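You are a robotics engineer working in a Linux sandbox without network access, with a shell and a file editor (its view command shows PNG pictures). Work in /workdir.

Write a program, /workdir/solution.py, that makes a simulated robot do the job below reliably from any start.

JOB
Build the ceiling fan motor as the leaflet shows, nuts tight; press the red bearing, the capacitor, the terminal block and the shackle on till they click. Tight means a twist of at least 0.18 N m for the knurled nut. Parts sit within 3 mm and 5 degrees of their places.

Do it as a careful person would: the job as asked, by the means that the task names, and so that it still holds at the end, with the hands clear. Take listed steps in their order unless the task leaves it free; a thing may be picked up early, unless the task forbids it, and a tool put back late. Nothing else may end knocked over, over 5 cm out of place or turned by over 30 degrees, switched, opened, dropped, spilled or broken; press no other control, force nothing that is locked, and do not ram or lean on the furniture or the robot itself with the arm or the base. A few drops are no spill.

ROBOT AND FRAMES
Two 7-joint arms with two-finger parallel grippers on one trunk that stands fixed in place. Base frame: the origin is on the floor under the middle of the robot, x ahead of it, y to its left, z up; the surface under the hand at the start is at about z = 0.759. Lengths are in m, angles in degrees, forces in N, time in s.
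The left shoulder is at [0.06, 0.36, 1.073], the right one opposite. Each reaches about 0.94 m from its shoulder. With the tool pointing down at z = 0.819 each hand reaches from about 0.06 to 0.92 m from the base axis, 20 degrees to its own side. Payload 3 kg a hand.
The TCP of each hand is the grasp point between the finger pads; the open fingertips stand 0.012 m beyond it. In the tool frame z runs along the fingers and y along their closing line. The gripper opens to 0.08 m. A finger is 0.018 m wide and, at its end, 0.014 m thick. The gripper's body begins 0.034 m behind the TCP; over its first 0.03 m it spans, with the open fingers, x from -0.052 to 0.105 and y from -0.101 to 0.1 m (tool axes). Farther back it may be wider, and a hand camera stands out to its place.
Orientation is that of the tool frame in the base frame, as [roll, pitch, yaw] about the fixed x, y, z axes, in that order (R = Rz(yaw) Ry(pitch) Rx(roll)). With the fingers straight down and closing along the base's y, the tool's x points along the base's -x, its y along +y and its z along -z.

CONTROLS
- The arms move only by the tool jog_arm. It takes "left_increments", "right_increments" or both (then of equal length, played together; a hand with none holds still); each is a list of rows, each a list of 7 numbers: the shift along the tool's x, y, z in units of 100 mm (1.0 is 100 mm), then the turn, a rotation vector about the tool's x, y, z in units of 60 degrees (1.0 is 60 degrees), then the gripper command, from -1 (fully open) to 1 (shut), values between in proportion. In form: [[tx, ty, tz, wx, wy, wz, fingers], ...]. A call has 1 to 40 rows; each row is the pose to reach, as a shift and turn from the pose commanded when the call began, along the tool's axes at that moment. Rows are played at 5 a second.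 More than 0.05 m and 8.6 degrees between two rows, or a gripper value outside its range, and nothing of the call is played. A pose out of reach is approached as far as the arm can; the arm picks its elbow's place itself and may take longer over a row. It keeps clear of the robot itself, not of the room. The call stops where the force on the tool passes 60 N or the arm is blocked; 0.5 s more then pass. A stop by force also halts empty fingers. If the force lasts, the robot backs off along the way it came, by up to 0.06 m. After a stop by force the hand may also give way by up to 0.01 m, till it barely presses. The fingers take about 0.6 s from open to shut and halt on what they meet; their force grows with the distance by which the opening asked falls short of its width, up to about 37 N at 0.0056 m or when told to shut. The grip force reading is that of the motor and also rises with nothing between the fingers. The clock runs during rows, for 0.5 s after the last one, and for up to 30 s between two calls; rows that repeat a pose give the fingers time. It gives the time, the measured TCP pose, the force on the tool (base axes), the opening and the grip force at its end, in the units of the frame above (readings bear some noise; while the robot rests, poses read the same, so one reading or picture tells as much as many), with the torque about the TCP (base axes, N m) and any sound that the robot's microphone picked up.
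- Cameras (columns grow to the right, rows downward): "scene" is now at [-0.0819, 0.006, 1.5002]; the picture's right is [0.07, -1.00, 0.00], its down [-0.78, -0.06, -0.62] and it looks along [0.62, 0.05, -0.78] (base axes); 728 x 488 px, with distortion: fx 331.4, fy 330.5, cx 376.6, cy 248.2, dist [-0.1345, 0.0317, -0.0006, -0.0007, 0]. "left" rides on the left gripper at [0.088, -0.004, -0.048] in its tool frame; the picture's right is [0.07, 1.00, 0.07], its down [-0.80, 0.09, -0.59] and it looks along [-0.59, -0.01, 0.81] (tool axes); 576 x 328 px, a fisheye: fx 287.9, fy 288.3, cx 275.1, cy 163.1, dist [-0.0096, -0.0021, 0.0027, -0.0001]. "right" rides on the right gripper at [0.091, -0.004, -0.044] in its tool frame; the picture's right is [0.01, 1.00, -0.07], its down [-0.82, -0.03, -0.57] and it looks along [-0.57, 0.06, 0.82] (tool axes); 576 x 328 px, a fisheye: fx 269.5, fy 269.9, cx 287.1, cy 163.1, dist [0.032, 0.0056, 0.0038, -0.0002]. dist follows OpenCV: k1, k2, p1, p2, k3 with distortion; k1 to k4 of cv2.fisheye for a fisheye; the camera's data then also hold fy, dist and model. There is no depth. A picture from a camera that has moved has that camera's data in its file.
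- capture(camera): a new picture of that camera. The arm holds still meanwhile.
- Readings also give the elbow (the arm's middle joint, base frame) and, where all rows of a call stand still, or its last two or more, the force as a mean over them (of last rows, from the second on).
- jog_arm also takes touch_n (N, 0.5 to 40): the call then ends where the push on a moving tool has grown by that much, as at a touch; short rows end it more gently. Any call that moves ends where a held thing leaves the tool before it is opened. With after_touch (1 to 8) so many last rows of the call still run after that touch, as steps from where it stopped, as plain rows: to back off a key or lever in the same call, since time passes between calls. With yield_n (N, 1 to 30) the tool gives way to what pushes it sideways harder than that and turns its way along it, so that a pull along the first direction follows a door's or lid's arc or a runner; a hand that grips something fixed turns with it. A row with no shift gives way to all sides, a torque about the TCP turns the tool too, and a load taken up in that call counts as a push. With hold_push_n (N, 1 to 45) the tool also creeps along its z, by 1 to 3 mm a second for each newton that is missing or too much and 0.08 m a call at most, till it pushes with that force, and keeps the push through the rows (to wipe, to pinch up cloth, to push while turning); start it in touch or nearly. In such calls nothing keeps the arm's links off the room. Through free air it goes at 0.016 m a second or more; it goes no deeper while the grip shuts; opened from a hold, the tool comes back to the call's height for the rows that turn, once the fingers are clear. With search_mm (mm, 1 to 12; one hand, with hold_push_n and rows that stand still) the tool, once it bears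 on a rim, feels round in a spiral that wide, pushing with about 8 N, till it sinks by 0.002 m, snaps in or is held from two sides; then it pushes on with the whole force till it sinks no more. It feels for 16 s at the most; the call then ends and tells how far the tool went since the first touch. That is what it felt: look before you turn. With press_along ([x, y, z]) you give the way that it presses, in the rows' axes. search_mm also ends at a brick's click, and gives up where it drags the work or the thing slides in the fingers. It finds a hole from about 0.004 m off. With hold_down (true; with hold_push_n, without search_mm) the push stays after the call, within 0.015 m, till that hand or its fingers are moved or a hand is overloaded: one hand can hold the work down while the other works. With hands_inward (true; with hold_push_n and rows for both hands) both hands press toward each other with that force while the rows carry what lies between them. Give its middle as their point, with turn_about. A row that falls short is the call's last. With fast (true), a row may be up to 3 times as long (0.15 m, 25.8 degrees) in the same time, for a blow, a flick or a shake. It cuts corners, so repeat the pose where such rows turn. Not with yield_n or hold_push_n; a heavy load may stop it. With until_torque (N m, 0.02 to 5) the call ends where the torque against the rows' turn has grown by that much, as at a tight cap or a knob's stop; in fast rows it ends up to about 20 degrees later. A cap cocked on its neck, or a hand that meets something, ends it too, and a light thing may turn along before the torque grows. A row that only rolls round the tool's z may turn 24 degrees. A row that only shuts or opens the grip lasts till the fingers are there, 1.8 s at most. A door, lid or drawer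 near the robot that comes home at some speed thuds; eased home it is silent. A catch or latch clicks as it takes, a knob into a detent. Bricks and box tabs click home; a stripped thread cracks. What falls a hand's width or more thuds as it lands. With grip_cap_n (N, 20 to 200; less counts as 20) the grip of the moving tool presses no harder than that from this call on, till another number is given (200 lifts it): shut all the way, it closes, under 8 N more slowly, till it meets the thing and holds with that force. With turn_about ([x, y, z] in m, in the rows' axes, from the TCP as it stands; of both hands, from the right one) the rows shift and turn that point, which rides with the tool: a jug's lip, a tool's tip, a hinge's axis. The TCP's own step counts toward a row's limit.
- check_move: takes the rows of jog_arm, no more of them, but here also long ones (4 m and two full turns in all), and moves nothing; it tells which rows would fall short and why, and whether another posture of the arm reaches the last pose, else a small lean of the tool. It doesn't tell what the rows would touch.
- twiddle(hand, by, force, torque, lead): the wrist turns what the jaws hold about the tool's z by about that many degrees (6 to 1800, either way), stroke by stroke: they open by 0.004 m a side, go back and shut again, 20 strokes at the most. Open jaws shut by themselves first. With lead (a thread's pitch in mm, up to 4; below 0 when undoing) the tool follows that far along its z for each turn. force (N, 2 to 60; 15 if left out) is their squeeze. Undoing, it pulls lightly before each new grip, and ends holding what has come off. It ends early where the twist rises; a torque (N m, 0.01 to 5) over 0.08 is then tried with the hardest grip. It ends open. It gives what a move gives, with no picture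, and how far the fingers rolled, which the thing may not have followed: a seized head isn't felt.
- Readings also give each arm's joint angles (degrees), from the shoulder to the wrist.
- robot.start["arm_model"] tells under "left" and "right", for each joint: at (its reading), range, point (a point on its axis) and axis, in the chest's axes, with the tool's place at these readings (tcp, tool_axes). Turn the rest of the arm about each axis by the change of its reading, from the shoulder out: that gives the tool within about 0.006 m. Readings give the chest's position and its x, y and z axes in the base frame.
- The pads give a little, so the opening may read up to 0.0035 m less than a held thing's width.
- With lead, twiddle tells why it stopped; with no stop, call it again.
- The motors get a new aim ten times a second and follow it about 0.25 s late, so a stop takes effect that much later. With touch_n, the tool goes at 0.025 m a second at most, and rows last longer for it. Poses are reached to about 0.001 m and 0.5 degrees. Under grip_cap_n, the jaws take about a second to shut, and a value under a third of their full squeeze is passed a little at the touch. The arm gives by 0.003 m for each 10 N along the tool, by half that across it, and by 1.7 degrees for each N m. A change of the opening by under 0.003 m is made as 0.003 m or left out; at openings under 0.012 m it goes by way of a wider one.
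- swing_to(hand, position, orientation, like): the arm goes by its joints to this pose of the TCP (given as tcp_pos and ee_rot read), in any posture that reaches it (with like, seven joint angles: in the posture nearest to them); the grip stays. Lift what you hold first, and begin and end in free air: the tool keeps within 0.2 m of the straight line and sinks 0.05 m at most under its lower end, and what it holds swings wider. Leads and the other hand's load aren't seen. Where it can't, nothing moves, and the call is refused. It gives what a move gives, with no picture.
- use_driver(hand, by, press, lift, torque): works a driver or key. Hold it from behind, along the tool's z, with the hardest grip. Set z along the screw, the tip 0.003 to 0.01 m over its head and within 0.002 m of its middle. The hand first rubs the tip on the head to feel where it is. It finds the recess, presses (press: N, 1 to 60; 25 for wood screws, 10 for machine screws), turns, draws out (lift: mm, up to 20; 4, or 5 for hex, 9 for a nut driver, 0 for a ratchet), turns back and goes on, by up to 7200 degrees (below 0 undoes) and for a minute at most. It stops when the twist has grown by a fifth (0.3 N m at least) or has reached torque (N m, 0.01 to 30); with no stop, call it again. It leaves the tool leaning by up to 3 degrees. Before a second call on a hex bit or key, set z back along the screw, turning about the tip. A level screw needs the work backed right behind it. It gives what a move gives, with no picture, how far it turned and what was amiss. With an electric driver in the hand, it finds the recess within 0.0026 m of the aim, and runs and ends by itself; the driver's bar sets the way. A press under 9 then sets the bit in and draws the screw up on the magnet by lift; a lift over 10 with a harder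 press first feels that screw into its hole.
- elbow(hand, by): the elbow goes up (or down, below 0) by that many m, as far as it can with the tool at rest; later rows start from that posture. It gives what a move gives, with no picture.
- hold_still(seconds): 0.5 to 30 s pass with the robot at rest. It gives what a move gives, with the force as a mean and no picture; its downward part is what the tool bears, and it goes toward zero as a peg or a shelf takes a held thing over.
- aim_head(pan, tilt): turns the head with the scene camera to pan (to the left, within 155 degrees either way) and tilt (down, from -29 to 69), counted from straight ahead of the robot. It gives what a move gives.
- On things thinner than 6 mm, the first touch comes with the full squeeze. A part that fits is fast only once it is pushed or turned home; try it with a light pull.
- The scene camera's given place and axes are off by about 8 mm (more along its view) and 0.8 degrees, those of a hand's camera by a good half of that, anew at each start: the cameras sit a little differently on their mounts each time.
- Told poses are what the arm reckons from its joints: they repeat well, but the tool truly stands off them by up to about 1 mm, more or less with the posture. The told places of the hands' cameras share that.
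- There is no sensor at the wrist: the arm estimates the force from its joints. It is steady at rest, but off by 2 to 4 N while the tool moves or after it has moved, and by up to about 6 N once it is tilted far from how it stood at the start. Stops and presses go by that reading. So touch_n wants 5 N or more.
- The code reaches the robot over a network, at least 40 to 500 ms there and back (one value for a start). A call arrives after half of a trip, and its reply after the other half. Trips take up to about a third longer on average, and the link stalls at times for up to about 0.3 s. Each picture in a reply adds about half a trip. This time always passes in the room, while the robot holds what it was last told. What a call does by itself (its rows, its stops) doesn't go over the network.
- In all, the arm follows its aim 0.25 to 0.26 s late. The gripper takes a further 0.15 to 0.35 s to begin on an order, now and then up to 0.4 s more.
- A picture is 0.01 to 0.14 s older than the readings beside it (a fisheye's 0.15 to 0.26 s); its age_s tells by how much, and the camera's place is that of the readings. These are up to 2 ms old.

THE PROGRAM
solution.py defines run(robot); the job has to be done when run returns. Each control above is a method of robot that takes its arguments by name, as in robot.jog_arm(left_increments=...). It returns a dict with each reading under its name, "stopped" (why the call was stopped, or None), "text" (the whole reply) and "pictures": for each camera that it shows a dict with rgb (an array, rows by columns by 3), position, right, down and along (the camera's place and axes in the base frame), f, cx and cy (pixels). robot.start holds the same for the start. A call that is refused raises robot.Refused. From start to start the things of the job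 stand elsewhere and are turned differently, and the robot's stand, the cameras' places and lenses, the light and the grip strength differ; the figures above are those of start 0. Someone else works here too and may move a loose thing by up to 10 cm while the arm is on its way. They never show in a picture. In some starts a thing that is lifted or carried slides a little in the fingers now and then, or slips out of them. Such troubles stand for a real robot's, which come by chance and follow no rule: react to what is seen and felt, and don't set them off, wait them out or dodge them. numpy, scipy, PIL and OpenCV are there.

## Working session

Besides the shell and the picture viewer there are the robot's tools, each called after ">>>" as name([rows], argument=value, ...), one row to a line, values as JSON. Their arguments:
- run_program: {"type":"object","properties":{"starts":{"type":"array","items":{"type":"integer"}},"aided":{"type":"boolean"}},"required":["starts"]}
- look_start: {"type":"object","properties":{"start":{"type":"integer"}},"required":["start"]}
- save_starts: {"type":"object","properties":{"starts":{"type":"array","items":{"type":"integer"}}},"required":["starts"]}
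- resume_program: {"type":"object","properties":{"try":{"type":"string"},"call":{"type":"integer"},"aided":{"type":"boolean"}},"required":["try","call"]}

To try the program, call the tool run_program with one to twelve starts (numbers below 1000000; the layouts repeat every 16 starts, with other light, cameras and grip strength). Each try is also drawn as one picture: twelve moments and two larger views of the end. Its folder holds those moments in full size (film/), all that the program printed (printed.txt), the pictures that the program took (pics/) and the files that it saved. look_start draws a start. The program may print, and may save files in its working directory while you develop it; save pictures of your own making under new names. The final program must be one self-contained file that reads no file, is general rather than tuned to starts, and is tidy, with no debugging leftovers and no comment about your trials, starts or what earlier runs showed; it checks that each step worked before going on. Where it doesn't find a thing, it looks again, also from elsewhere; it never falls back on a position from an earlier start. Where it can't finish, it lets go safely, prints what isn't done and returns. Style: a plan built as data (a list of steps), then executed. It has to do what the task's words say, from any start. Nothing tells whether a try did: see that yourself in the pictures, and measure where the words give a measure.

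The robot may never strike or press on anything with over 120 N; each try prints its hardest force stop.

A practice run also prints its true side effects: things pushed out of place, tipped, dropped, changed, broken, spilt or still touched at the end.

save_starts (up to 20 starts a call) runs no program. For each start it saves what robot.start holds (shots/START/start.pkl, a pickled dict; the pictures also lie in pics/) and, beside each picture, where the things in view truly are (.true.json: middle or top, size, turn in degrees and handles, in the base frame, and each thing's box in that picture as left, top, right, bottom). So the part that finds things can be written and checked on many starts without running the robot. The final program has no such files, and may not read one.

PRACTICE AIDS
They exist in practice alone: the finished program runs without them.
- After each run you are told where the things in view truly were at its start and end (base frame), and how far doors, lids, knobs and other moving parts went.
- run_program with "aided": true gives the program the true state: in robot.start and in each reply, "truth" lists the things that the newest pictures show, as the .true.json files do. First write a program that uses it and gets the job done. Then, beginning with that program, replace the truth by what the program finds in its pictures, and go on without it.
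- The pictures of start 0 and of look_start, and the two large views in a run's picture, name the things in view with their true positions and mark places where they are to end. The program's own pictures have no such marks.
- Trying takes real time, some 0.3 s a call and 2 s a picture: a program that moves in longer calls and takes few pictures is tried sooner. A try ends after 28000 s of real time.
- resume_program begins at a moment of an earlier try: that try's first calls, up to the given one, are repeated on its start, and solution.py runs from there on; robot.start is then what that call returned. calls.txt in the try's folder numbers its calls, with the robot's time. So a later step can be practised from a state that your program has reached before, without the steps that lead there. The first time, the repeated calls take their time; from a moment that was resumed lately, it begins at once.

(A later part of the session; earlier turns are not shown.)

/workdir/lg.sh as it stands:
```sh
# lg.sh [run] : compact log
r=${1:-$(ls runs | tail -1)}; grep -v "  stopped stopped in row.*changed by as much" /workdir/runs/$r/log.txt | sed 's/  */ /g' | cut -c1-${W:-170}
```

```bash
cd /workdir; ls runs/052_start109; sh lg.sh 052_start109 | grep -n "====" ; sh lg.sh 052_start109 | tail -60
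```

```text
calls.txt
ck1.pkl
ck2.pkl
ck3.pkl
film
film.png
log.txt
p
pics
printed.txt
solution.py
30: 125 156 p33 ==== done 1 find the parts q [[0, -5, 0, 133, 0, 52, 0], [38, -11, 2, 149, 1, 57, 2]]
55: 185 268 p44 ==== done 2 press in the red bearing q [[45, 16, -1, 132, 0, 32, 61], [-16, -15, 0, 144, 0, 50, -16]]
70: 227 324 p51 ==== done 3 lay in the rotor ring q [[49, 9, -3, 134, 1, 38, 62], [-16, -15, 0, 144, 0, 50, -16]]
 227 324 p51 inspect 0.85 0.87 (0.4 0.4 -0.7) tilt 0.16 yaw 0.19 
 227 324 p51 motor 0.70 0.19 (439.4 19.0 813.9) 2.54
 227 324 p51 ==== done 3 lay in the rotor ring q [[49, 9, -3, 134, 1, 38, 62], [-16, -15, 0, 144, 0, 50, -16]]
 233 333 p53 examine stator 0.43 (575.4 -358.1 831.7) tilt 0.00 yaw -0.52 change (0.2 0.2 0.0)
 233 333 p53 plan stator right cost 2.38 pitch 0.00 open 31.00 yaws -317.59 -317.46 tilts 0.00 0.00 rise 0.00 base 0.00 sweep 0.00
 237 339 p54 hover 0.36 (-0.1 0.1 0.0) -0.06 (-0.1 0.2 0.0)
 239 343 p54 down (-0.4 0.5 -0.7) (-1.4 -0.1 0.6) None
 240 345 p54 gripped True 13.90 14.00 (-0.1 0.1 -0.7) 43.30
 244 348 p55 stopped stopped in row 5 (right hand): the held thing left the tool; the commanded pose is now the measured one (574.9 -298.7 914.4) (-0.9 0.5 0.0)
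 244 348 p55 TROUBLE stand the stator in the bearing the right arm did not get through (stopped in row 5 (right hand): the held thing left the tool; the commanded pose is
 251 357 p57 inspect 0.16 0.18 (-0.3 -0.6 3.2) tilt 1.87 yaw -0.01 
 251 357 p57 motor 0.71 0.23 (439.0 19.0 813.9) 2.33
 251 357 p57 guide red bearing (0.0 0.0 0.0) 0.00
 257 365 p59 examine stator 0.17 (438.4 19.1 853.5) tilt 0.00 yaw 2.41 change (-0.6 1.0 0.0)
 257 365 p59 plan stator left cost 0.85 pitch 0.00 open 31.00 yaws -57.59 -57.67 tilts 0.00 0.00 rise 0.00 base 0.00 sweep 0.00
 266 385 p61 motor 0.53 0.17 (438.6 17.6 813.9) 2.48
 266 385 p61 guide red bearing (0.0 0.0 0.0) 0.00
 270 390 p62 hover 0.16 (0.2 0.0 0.0) 0.20 (0.0 0.0 0.0)
 273 396 p62 down (0.6 0.1 -0.1) (-1.8 0.5 0.8) None
 274 397 p62 gripped True 0.00 14.00 (0.6 -0.0 -0.1) 30.80
 276 400 p62 TROUBLE stand the stator in the bearing the fingers missed the stator ['attempt', 'do', 'fetch', 'move', 'take']
 285 413 p64 examine stator 0.17 (438.7 18.4 853.4) tilt 0.00 yaw 2.30 change (0.1 -0.8 -0.1)
 285 413 p64 plan stator left cost 1.15 pitch 0.00 open 31.00 yaws -87.59 -87.52 tilts 0.00 0.00 rise 0.00 base 0.00 sweep 0.00
 290 423 p65 hover 0.16 (0.2 1.0 0.0) 0.12 (0.0 0.0 0.0)
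 293 428 p65 down (-0.5 -0.8 0.1) (-1.2 0.7 0.1) None
 294 430 p65 gripped True 0.00 14.00 (-0.5 -0.8 0.0) 31.50
 296 433 p65 TROUBLE stand the stator in the bearing the fingers missed the stator ['attempt', 'do', 'fetch', 'move', 'take']
 305 448 p67 examine stator 0.16 (439.0 18.1 853.3) tilt 0.00 yaw 2.26 change (0.1 -1.3 -0.1)
 305 448 p67 plan stator left cost 1.39 pitch 0.00 open 31.00 yaws -27.59 -27.52 tilts 0.00 0.00 rise 0.00 base 0.00 sweep 0.00
 310 458 p68 hover 0.16 (-0.6 0.8 0.0) 0.15 (0.0 0.0 0.0)
 312 464 p68 down (-1.4 0.2 0.5) (-0.2 -0.1 0.9) None
 313 465 p68 gripped True 0.00 14.00 (-1.4 0.3 0.6) 33.50
 315 468 p68 TROUBLE stand the stator in the bearing the fingers missed the stator ['attempt', 'do', 'fetch', 'move', 'take']
 324 480 p70 examine stator 0.17 (438.8 18.0 853.3) tilt 0.00 yaw 2.24 change (0.4 -0.8 0.0)
 324 480 p70 plan stator left cost 2.15 pitch 0.00 open 31.00 yaws -117.59 -117.52 tilts 0.00 0.00 rise 0.00 base 0.00 sweep 0.00
 329 489 p71 hover 0.17 (0.5 1.2 0.0) -0.00 (0.0 0.1 0.0)
 332 494 p71 down (0.2 -0.2 -0.1) (-0.2 0.2 -0.5) None
 333 496 p71 gripped True 0.00 14.00 (0.1 -0.2 0.0) 34.10
 335 499 p71 TROUBLE stand the stator in the bearing the fingers missed the stator ['attempt', 'do', 'fetch', 'move', 'take']
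 344 512 p73 examine stator 0.17 (439.0 18.3 853.6) tilt 0.00 yaw 2.09 change (-0.2 -0.9 0.3)
 344 512 p73 plan stator left cost 2.60 pitch 0.00 open 31.00 yaws -357.59 -357.52 tilts 0.00 0.00 rise 0.00 base 0.00 sweep 0.00
 349 521 p74 hover 0.17 (-0.5 -0.1 0.0) -0.04 (-0.0 0.0 0.0)
 351 525 p74 down (0.4 -0.2 -0.7) (-0.8 0.8 0.2) None
 352 526 p74 gripped True 0.00 14.00 (0.4 -0.1 -0.6) 34.20
 354 529 p74 TROUBLE stand the stator in the bearing the fingers missed the stator ['attempt', 'do', 'fetch', 'move', 'take']
 363 542 p76 examine stator 0.17 (438.9 18.2 853.3) tilt 0.00 yaw 2.19 change (0.4 0.0 -0.3)
 363 542 p76 plan stator right cost 2.87 pitch 0.00 open 31.00 yaws -297.59 -297.52 tilts 0.00 0.00 rise 0.00 base 0.00 sweep 0.00
 370 553 p78 motor 0.68 0.21 (439.2 19.1 813.9) 2.68
 370 553 p78 guide red bearing (0.0 0.0 0.0) 0.00
 375 560 p79 hover 0.17 (-0.2 -0.0 0.0) -0.06 (-0.2 -0.4 0.0)
 377 564 p79 down (-0.1 0.0 -0.3) (-1.3 0.5 0.3) None
 378 565 p79 gripped True 0.00 14.00 (-0.1 -0.1 -0.3) 34.60
 380 568 p79 TROUBLE stand the stator in the bearing the fingers missed the stator ['attempt', 'do', 'fetch', 'move', 'take']
 387 576 p81 examine stator 0.17 (438.5 18.6 853.6) tilt 0.00 yaw 2.17 change (-0.2 0.4 0.2)
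 387 576 p81 plan stator right cost 3.42 pitch 0.00 open 31.00 yaws -267.59 -267.32 tilts 0.00 0.00 rise 0.00 base 0.00 sweep 0.00
 391 583 p82 hover 0.17 (0.3 -0.3 0.0) -0.16 (0.3 -0.7 0.0)
 393 588 p82 down (-0.5 -0.1 -0.6) (-1.3 0.4 1.8) None
 394 589 p82 gripped True 0.00 14.00 (-0.5 0.0 -0.6) 34.40
 396 592 p82 TROUBLE stand the stator in the bearing the fingers missed the stator ['attempt', 'do', 'fetch', 'move', 'take']
 405 604 p82 END [('lower housing', [439.2, 19.1, 826.2])]
```

```bash
cd /workdir && cat src/j_steps.py src/m_plan.py
```

```text
# ------------------------------------------------------------------------- the kinds of step

HARDEST_PRESS = 55  # newtons
CARRIER_GIVE = 4  # the carrier tips this far when one of its ends is pressed


@dataclass
class Survey:
    """Finds the bench and the parts on it."""
    name: str

    def do(self, shop):
        shop.get_bearings()
        pictures = shop.survey()
        shop.bench.find_screwdriver(pictures)
        shop.bench.search(pictures)


@dataclass
class Fit:
    """Puts one part in its place.

    seat: its place in the housing's frame.
    guide: the fitted part that it goes into or onto.
    lead: how far above its seat it first meets the guide, in millimetres.
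    drop: from how far above its seat it may be let go, in millimetres.
    press_gap: the opening with which the fingertips can press on it, in millimetres.
    clicks: whether it has to be pressed until it clicks.
    touch: the push with which it is felt in, in newtons.
    """
    name: str
    shape: Shape
    seat: Pose
    guide: Shape
    lead: float
    drop: float
    press_gap: float = None
    clicks: bool = False
    touch: float = LIGHT_TOUCH
    part: Part = None
    clicked: bool = False
    shunned: list = field(default_factory=list)

    def do(self, shop):
        bench = shop.bench
        self.part = self.part or self.choose_part(bench)
        if self.shunned and (not self.part.pose or self.on_guide(bench)):
            self.inspect(shop)
        if not (self.on_guide(bench) or self.is_home(bench)):
            self.fetch(shop)
            self.inspect(shop)
        for _ in range(2):
            if self.on_guide(bench) and not self.is_home(bench):
                self.press(shop)
                self.inspect(shop)
        if not self.is_home(bench):
            raise Trouble(f"the {self.shape.name} is not home")
        self.part.seat = self.seat

    def choose_part(self, bench):
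        """Of like parts, the one with the most room round it."""
        def room(part):
            others = [p for p in bench.known(without=part) if p.shape in (HOUSING, *KIT)]
            return min(np.linalg.norm(p.middle - part.middle) - p.shape.radius for p in others) if part.pose else -1

        return max((part for part in bench.parts if part.shape is self.shape and not part.seat), key=room)

    def place(self, bench):
        """The seat in the base frame, going by where the guide was last seen."""
        guide = bench.fitted(self.guide)[0]
        pose = guide.pose @ guide.seat.inverse() @ self.seat
        yaw = (pose if self.guide.period else bench.housing.pose @ self.seat).yaw
        return Pose(pose.apply(self.lead * MM * Z), turn(Z, yaw)).at_height(bench.frame.pos[2] + self.seat.pos[2])

    def loaded_place(self, bench):
        """The seat as it stands under a push. A part that clicks keeps the slant that it then has to its guide."""
        place = self.place(bench)
        if self.guide is not CARRIER:
            return place
        outward = unit((place.pos - bench.housing.pose.pos) * (1, 1, 0))
        return place.turned(turn(np.cross(Z, outward), CARRIER_GIVE))

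    def error(self, bench):
        """The part's pose in its seat's frame."""
        guide = bench.fitted(self.guide)[0]
        seat = guide.pose @ guide.seat.inverse() @ self.seat if self.guide is CARRIER else self.place(bench)
        return seat.inverse() @ self.part.pose

    def on_guide(self, bench):
        """Whether the part is so placed that a press may bring it home."""
        if not self.part.pose or self.press_gap is None:
            return False
        error = self.error(bench)
        aside, tilt = (4 * MM, 20) if self.lead > 10 else (2.5 * MM, 8)
        return np.linalg.norm(error.pos[:2]) < aside and error.tilt < tilt and error.pos[2] < (self.lead + 0.5) * MM

    def is_home(self, bench):
        if not self.part.pose or self.clicked < self.clicks:
            return False
        error, loose = self.error(bench), self.shape in (WASHER, NUT)
        distance, angle = (6 * MM, 8) if self.guide is CARRIER else (4.5 * MM, 8) if loose else (2.5 * MM, 3.5)
        askew = error.tilt if self.shape is CARRIER else error.offset(Pose())[1]  # the carrier is set straight later
        return np.linalg.norm(error.pos) <= distance and askew <= angle

    def fetch(self, shop):
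        """Takes the part and puts it onto its guide, by way of the board if it has to be turned over."""
        bench, part = shop.bench, self.part
        for _ in range(4):
            pictures = shop.examine(part)
            hides_motor = self.shape is COVER and np.linalg.norm(self.error(bench).pos) < COVER.radius
            direct = (part.pose.tilt < 20 and not hides_motor
                      and plan_transfer(bench, shop.arms, part, [self.place(bench)], self.drop * MM, self.shunned))
            transfer = direct or plan_detour(bench, shop.arms, part, self.shunned)
            if not transfer:
                self.set_aside(shop, hindrance(bench, shop.arms, part))
                continue
            if direct and shop.motor_seen_by is not transfer.arm:
                shop.watch_motor(transfer.arm, self.seat.apply(self.lead / 2 * MM * Z), self.guide)
            self.move(shop, part, pictures, transfer, direct)
            if direct:
                return
        raise Trouble(f"the {self.shape.name} would not come to lie right")

    def set_aside(self, shop, other):
        """Moves another part to a free spot."""
        pictures = shop.examine(other)
        transfer = plan_detour(shop.bench, shop.arms, other, self.shunned)
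        if transfer:
            self.move(shop, other, pictures, transfer, direct=False)

    def move(self, shop, part, pictures, transfer, direct):
        """Carries out a transfer, either directly onto the guide or to a spot on the board."""
        self.shunned.append(part.pose @ transfer.grasp.tool)
        hold = (RingHold if part.shape is ROTOR else Hold)(shop, part, transfer)
        try:
            hold.take(pictures)
            if direct:
                self.insert(shop.bench, hold, transfer)
            else:
                goal = transfer.goal.shifted(transfer.rise * Z) @ transfer.spin
                self.shunned.append(goal @ transfer.grasp.tool)
                hold.put_down(goal)
                self.shunned.pop()
        finally:
            hold.give_back()

    def insert(self, bench, hold, transfer):
        """Brings the held part over its guide, looks once more, feels it in and lets it go."""
        arm, lead, seat = hold.arm, self.lead * MM, self.loaded_place(bench) @ transfer.spin
        hold.carry(seat.shifted((lead + 12 * MM) * Z))
        hold.check(arm.look())
        arm.heard, hold.shop.motor_seen_by = "", None
        arm.settle(hold.tool_for(seat.shifted((lead + 3 * MM) * Z)))
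        lowest, unloaded = transfer.rise - 1 * MM, arm.force
        threaded = (self.drop if self.press_gap is None else max(self.drop, self.lead - 4)) * MM
        if not hold.feel_in(seat.shifted(lowest * Z), self.touch, threaded - lowest):
            raise Trouble(f"the {self.shape.name} did not go in")
        if self.guide is CARRIER and "snap" not in arm.heard:
            hold.lower(seat.shifted(-7 * MM * Z), FIRM_TOUCH)
        self.clicked = "snap" in arm.heard
        if self.shape is CAPACITOR:  # it stands too loosely to be let go before it clicks
            self.bear_down(arm, hold.tool_for(seat), unloaded)
        hold.let_go()

    def inspect(self, shop):
        """Sees how far along its guide the part has got; counts it as lost if it is not there."""
        bench, shape, part, seat = shop.bench, self.shape, self.part, self.place(shop.bench)
        midway = seat.apply(shape.middle + 0.4 * self.lead * MM * Z * (self.press_gap is not None))
        pictures = shop.views(shop.working, midway, 0.13 + 0.6 * shape.radius + 0.2 * self.lead * MM, subject=part)
        bench.track_carrier(pictures)
        blockers, ticks = bench.blockers(seat.pos, part), np.arange(-3, 4) * MM
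        heights = [self.place(bench).shifted(rise * Z) for rise in np.arange(0, self.lead + 5, 5) * MM]
        level = best_match(shape, heights, pictures, lattice(ticks, ticks, ticks[1:-1]), blockers)[1]
        level = fit(shape, level, pictures, LEVEL, COARSE if shape.period else FINE, blockers)
        slants = [level.turned(turn(axis, min(11, np.degrees(4 * MM / shape.radius))), shape.middle) for axis in spokes(8)]
        leaning = best_match(shape, [level, *slants], pictures, 1.5 * lattice(ticks, ticks, ticks), blockers)[1]
        leaning = fit(shape, leaning, pictures, FREE, COARSE, blockers)
        score, other = (match(shape, pose, pictures, blockers=blockers)[0] for pose in (level, leaning))
        part.pose = leaning if other > 1.15 * score else level
        log("inspect", score, other, self.error(bench).pos, "tilt", leaning.tilt, "yaw", self.error(bench).yaw, truth(shape, part.pose))  # DEV
        if max(score, other) < (1.1 if self.clicks or shape is WASHER else 0.7) * shape.least:
            part.lose()
        seen, part.seat = part.pose, self.seat if part.pose and self.error(bench).near(Pose(), 3 * MM, 3) else None
        shop.motor_seen_by = shop.working if bench.track_motor(pictures, self.guide) else None
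        part.pose, part.seat = seen, None

    def pressing_pose(self, shop, to_go):
        """An arm, its pose with the fingertips on top of the seated part, and how far above that it has to stop.

        A part that is far up the shaft is first pressed with flat fingertips, which keep it from jamming.
        """
        bench, seat, choices = shop.bench, self.loaded_place(shop.bench), []
        relief, top = bench.relief(without=self.part), seat.apply(self.shape.height * Z)
        for arm, yaw, tilt in itertools.product(shop.arms, range(90, 450, 180 if self.shape is SHACKLE else 15), (0, 50)):
            rot = seat.rot @ turn(Z, yaw) @ turn(Y, tilt) @ DOWN
            tool = Pose(top - rot @ (-HALF_PAD * np.sign(tilt), 0, FINGERTIP), rot)
            rise = max(0.0, relief.depth(tool.apply(arm.outline(self.press_gap * MM + 6 * MM)), 3).max())
            if rise == 0 or rise < to_go - 15 * MM:
                choices.append((arm.strain(tool) + tilt + 10 * (arm is not shop.working), arm, tool, rise))
        for _, arm, tool, rise in sorted(choices, key=lambda choice: choice[0]):
            if within_reach(bench, arm, tool):
                return arm, tool, rise and rise + 6 * MM
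        raise Trouble(f"there is no room to press the {self.shape.name}")

    def press(self, shop):
        """Presses the part down with the fingertips, harder and harder until it has got there."""
        bench, top, to_go = shop.bench, self.shape.height * Z, self.error(shop.bench).pos[2]
        arm, tool, rise = self.pressing_pose(shop, to_go)
        give = self.loaded_place(bench).apply(top) - self.place(bench).apply(top)
        start = tool.shifted((to_go + 12 * MM) * Z - give)
        clear = max(0.0, bench.relief().depth(start.apply(finger_points(0)), 3).max() + 5 * MM)
        shop.travel(arm, start.shifted(clear * Z), self.press_gap * MM)
        arm.settle(start.shifted(clear * Z), within=0.7 * MM)
        unloaded, arm.heard = arm.force, ""
        arm.move(start.at_height(tool.pos[2] + rise - 3 * MM), 2 * MM, touch_n=15)
        self.bear_down(arm, tool.shifted(rise * Z), unloaded, give, firmly=not rise)
        arm.move(start, 5 * MM)

    def bear_down(self, arm, tool, unloaded, give=0, firmly=True):
        """Pushes on, yielding sideways, until the part clicks or the tool is down at a pose."""
        for _ in range(80):
            load, short = arm.force - unloaded, arm.pose.pos[2] - tool.pos[2]
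            self.clicked |= "snap" in arm.heard
            there = self.clicked if self.clicks else short < 1 * MM and (load[2] > 15 or not firmly)
            log("  press", load[2], short / MM, load[:2] * MM, (arm.pose.pos - tool.pos)[:2], arm.pose.axis * 10 * MM, arm.heard)  # DEV
            if there or short < -6 * MM or load[2] > HARDEST_PRESS or "limit" in str(arm.stopped):
                return
            sideways = (load - np.clip(load, -4, 4)) * (0.15 * MM, 0.15 * MM, 0)
            arm.move(arm.aim.shifted(give + sideways - np.clip(short / 3, 2 * MM, 4 * MM) * Z), 1.5 * MM)
            give = 0


@dataclass
class Tighten:
    """Runs the nuts down crosswise, so that the cover stays level, and then turns each one tight.

    run: how far the nuts have to go down, in millimetres, at one turn for each.
    twist: the torque at which a nut counts as tight, in newton metres.
    """
    name: str
    run: float
    twist: float
    turned: dict = field(default_factory=dict)
    tightened: int = 0

    STROKE, OPEN = 118, 34 * MM

    def do(self, shop):
        nuts = shop.bench.fitted(NUT)
        for nut in nuts:
            if self.turned.setdefault(nut, 0) < 360 * self.run - 240:
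                self.run_down(shop, self.reach_round(shop, nut), nut, 360 * self.run - 240)
        for nut in (2 * nuts)[self.tightened:]:
            arm = self.reach_round(shop, nut)
            self.run_down(shop, arm, nut, 360 * self.run + 150)
            self.turn_tight(shop, arm, nut)
            self.tightened += 1

    def tool_on(self, shop, nut, angle):
        """The tool's pose on a nut, that many degrees into a stroke, with the camera facing the shaft."""
        housing = shop.bench.housing.pose
        top = housing.apply(self.seat_after(nut, angle).apply((NUT.height + 2 * MM) * Z))
        return Pose(top, turn(Z, heading(housing.pos - top) + self.STROKE / 2 - angle) @ DOWN)

    def seat_after(self, nut, angle):
        """A nut's place in the housing's frame once it is turned that much farther."""
        before, after = np.minimum((self.turned[nut] + np.array([0, angle])) / 360, self.run)
        return nut.seat.shifted((before - after) * MM * Z)

    def reach_round(self, shop, nut):
        """Brings open fingers round a nut; gives the arm."""
        arm = shop.arm_for(nut.middle)
        shop.watch_motor(arm, nut.seat.pos)
        tool = self.tool_on(shop, nut, 0)
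        shop.travel(arm, tool.shifted(22 * MM * Z), self.OPEN)
        if not arm.move(tool, 3 * MM, touch_n=LIGHT_TOUCH):
            raise Trouble("the fingers do not get round a nut")
        arm.settle(tool)
        return arm

    def count_turn(self, shop, nut, angle):
        nut.seat = self.seat_after(nut, angle)
        nut.pose = shop.bench.housing.pose @ nut.seat
        self.turned[nut] += angle
        shop.motor_seen_by = None

    def way_back(self, shop, nut, start):
        return [start, *line(start, self.tool_on(shop, nut, 0), 10 * MM, swing=23.8)]

    def run_down(self, shop, arm, nut, goal):
        """Makes quick strokes, a few in each call, until a nut has been turned that far."""
        while self.turned[nut] < goal:
            poses, openings = [], []
            while self.turned[nut] < goal and len(poses) < 28:
                back = self.way_back(shop, nut, poses[-1] if poses else arm.aim)
                forth = [self.tool_on(shop, nut, angle) for angle in np.linspace(0, self.STROKE, 6)]
                poses += back + forth
                openings += [self.OPEN] * len(back) + [0] * len(forth)
                self.count_turn(shop, nut, self.STROKE)
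            if not arm.follow(poses, openings) or abs(arm.gap - 2 * NUT.radius) > 3.5 * MM:
                log("NOTE", "stroke", arm.stopped, arm.gap / MM)  # DEV
                arm.grip(self.OPEN)
                raise Trouble("the fingers lost a nut")
        log("run down", self.turned[nut], arm.torque[2], arm.force * MM, truth(NUT, nut.pose))  # DEV
        arm.grip(self.OPEN)

    def turn_tight(self, shop, arm, nut):
        """Makes slow strokes until a nut resists with the twist asked."""
        for _ in range(12):
            arm.follow(self.way_back(shop, nut, arm.aim) + [self.tool_on(shop, nut, angle) for angle in (0, 5, 10)])
            arm.grip(0)
            start, holds = arm.pose, abs(arm.gap - 2 * NUT.radius) < 3.5 * MM
            stroke = [self.tool_on(shop, nut, angle) for angle in range(13, self.STROKE + 1, 3)]
            resists = not arm.follow(stroke, until_torque=self.twist)
            log("tight" if resists else "  loose", resists, self.turned[nut], start.offset(arm.pose)[1], arm.torque[2], arm.gap / MM, truth(NUT, nut.pose))  # DEV
            self.count_turn(shop, nut, start.offset(arm.pose)[1])
            arm.grip(self.OPEN)
            if holds and resists:
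                return
        raise Trouble("a nut does not get tight")


@dataclass
class Straighten:
    """Swings the loaded carrier, which turns freely on the shaft, back to its place by the capacitor's top."""
    name: str

    def do(self, shop):
        capacitor = shop.bench.fitted(CAPACITOR)[0]
        arm = shop.arm_for(shop.bench.housing.pose.apply(capacitor.seat.pos))
        for allowed in (1.8, 1.8, 2.2, 3):
            shop.watch_motor(arm, capacitor.seat.pos * Z)
            swing = (shop.bench.housing.pose.inverse() @ capacitor.pose @ capacitor.seat.inverse()).yaw
            if abs(swing) < allowed:
                return
            self.swing_back(shop, arm, capacitor, swing)
        raise Trouble("the carrier does not stay straight")

    def swing_back(self, shop, arm, capacitor, swing):
        width, yaws = 2 * CAPACITOR.radius, np.linspace(swing, 0, 3 + int(abs(swing) / 3))
        grips = [capacitor.seat @ Pose(CAPACITOR.height * Z, turn(Z, yaw) @ DOWN) for yaw in (90, -90)]
        arcs = [[shop.bench.housing.pose @ Pose(rot=turn(Z, yaw)) @ grip for yaw in yaws] for grip in grips]
        arc = min(arcs, key=lambda arc: arm.strain(arc[0]) + arm.strain(arc[-1]))
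        shop.travel(arm, arc[0].shifted(25 * MM * Z), width + 20 * MM)
        if not arm.move(arc[0], 3 * MM, touch_n=LIGHT_TOUCH):
            raise Trouble("the fingers do not get round the capacitor")
        arm.grip(width)
        arm.follow(arc)
        arm.settle(arc[-1], within=0.5 * MM)
        arm.grip(width + 20 * MM)


# ------------------------------------------------------------------------- the plan

def seat_at(z, xy=(0, 0), yaw=0):
    """A place in the housing's frame, given in millimetres."""
    return Pose(np.array([*xy, z]) * MM, turn(Z, yaw))


def make_plan():
    """The leaflet's steps, in its order."""
    return [
        Survey("find the parts"),
        Fit("press in the red bearing", RED_BEARING, seat_at(-23.7), HOUSING, 4.5, 3, press_gap=0, clicks=True),
        Fit("lay in the rotor ring", ROTOR, seat_at(-7), HOUSING, 7, 9),
        Fit("stand the stator in the bearing", STATOR, seat_at(-23.4), RED_BEARING, 15.4, 6),
        Fit("slide on the brass spacer", SPACER, seat_at(7), STATOR, 89, 60, press_gap=18),
        Fit("slide on the blue bearing", BLUE_BEARING, seat_at(18), STATOR, 78, 60, press_gap=18, touch=FIRM_TOUCH),
        Fit("put on the upper cover", COVER, seat_at(2), STATOR, 94, 20),
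        *(Fit(f"put on washer {k + 1}", WASHER, seat_at(8, stud), HOUSING, 17, 12, press_gap=10)
          for k, stud in enumerate(STUDS)),
        *(Fit(f"put on nut {k + 1}", NUT, seat_at(15.8, stud), HOUSING, 9.2, 4) for k, stud in enumerate(STUDS)),
        Tighten("tighten the nuts", run=5.8, twist=0.3),
        Fit("slide on the collar", COLLAR, seat_at(40), STATOR, 56, 35, press_gap=18, touch=FIRM_TOUCH),
        Fit("slide on the carrier", CARRIER, seat_at(54, yaw=-90), STATOR, 42, 20, press_gap=18, touch=FIRM_TOUCH),
        Fit("press on the terminal block", BLOCK, seat_at(58, (0, 37.4), -90), CARRIER, 6, 4, press_gap=0, clicks=True),
        Fit("press on the capacitor", CAPACITOR, seat_at(58, (0, -35.5)), CARRIER, 6.2, 4, press_gap=0, clicks=True,
            touch=FIRM_TOUCH),
        Straighten("set the carrier straight"),
        Fit("press on the shackle", SHACKLE, seat_at(78, yaw=-90), STATOR, 18, 12, press_gap=12, clicks=True),
        Straighten("see that the carrier is still straight"),
    ]


def attempt(step, shop, tries=8):
    """Does a step, trying again after a failure; tells whether it is done."""
    tries = CONF.get("tries", tries)  # DEV
    for _ in range(tries):
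        try:
            step.do(shop)
            return True
        except (Trouble, shop.robot.Refused, ValueError) as trouble:
            print(f"{step.name}: {trouble}")
            log_trouble(step, trouble)  # DEV
    return False


def clear_hands(shop):
    """Opens both hands and moves them aside."""
    for arm in sorted(shop.arms, key=lambda arm: arm is not shop.working):
        try:
            arm.grip(max(arm.opening, arm.gap + 7 * MM))
            shop.park(arm)
        except (Trouble, shop.robot.Refused) as trouble:
            print(f"The {arm.side} hand could not be parked: {trouble}")


def run(robot):
    shop, plan = Workshop(robot), make_plan()
    shop, plan = restore(shop, plan)  # DEV
    while plan and attempt(plan[0], shop):
        plan.pop(0)
        checkpoint(shop, plan)  # DEV
    clear_hands(shop)
    print("Not done: " + "; ".join(step.name for step in plan) if plan else "The motor is built.")
    summary(shop)  # DEV
```

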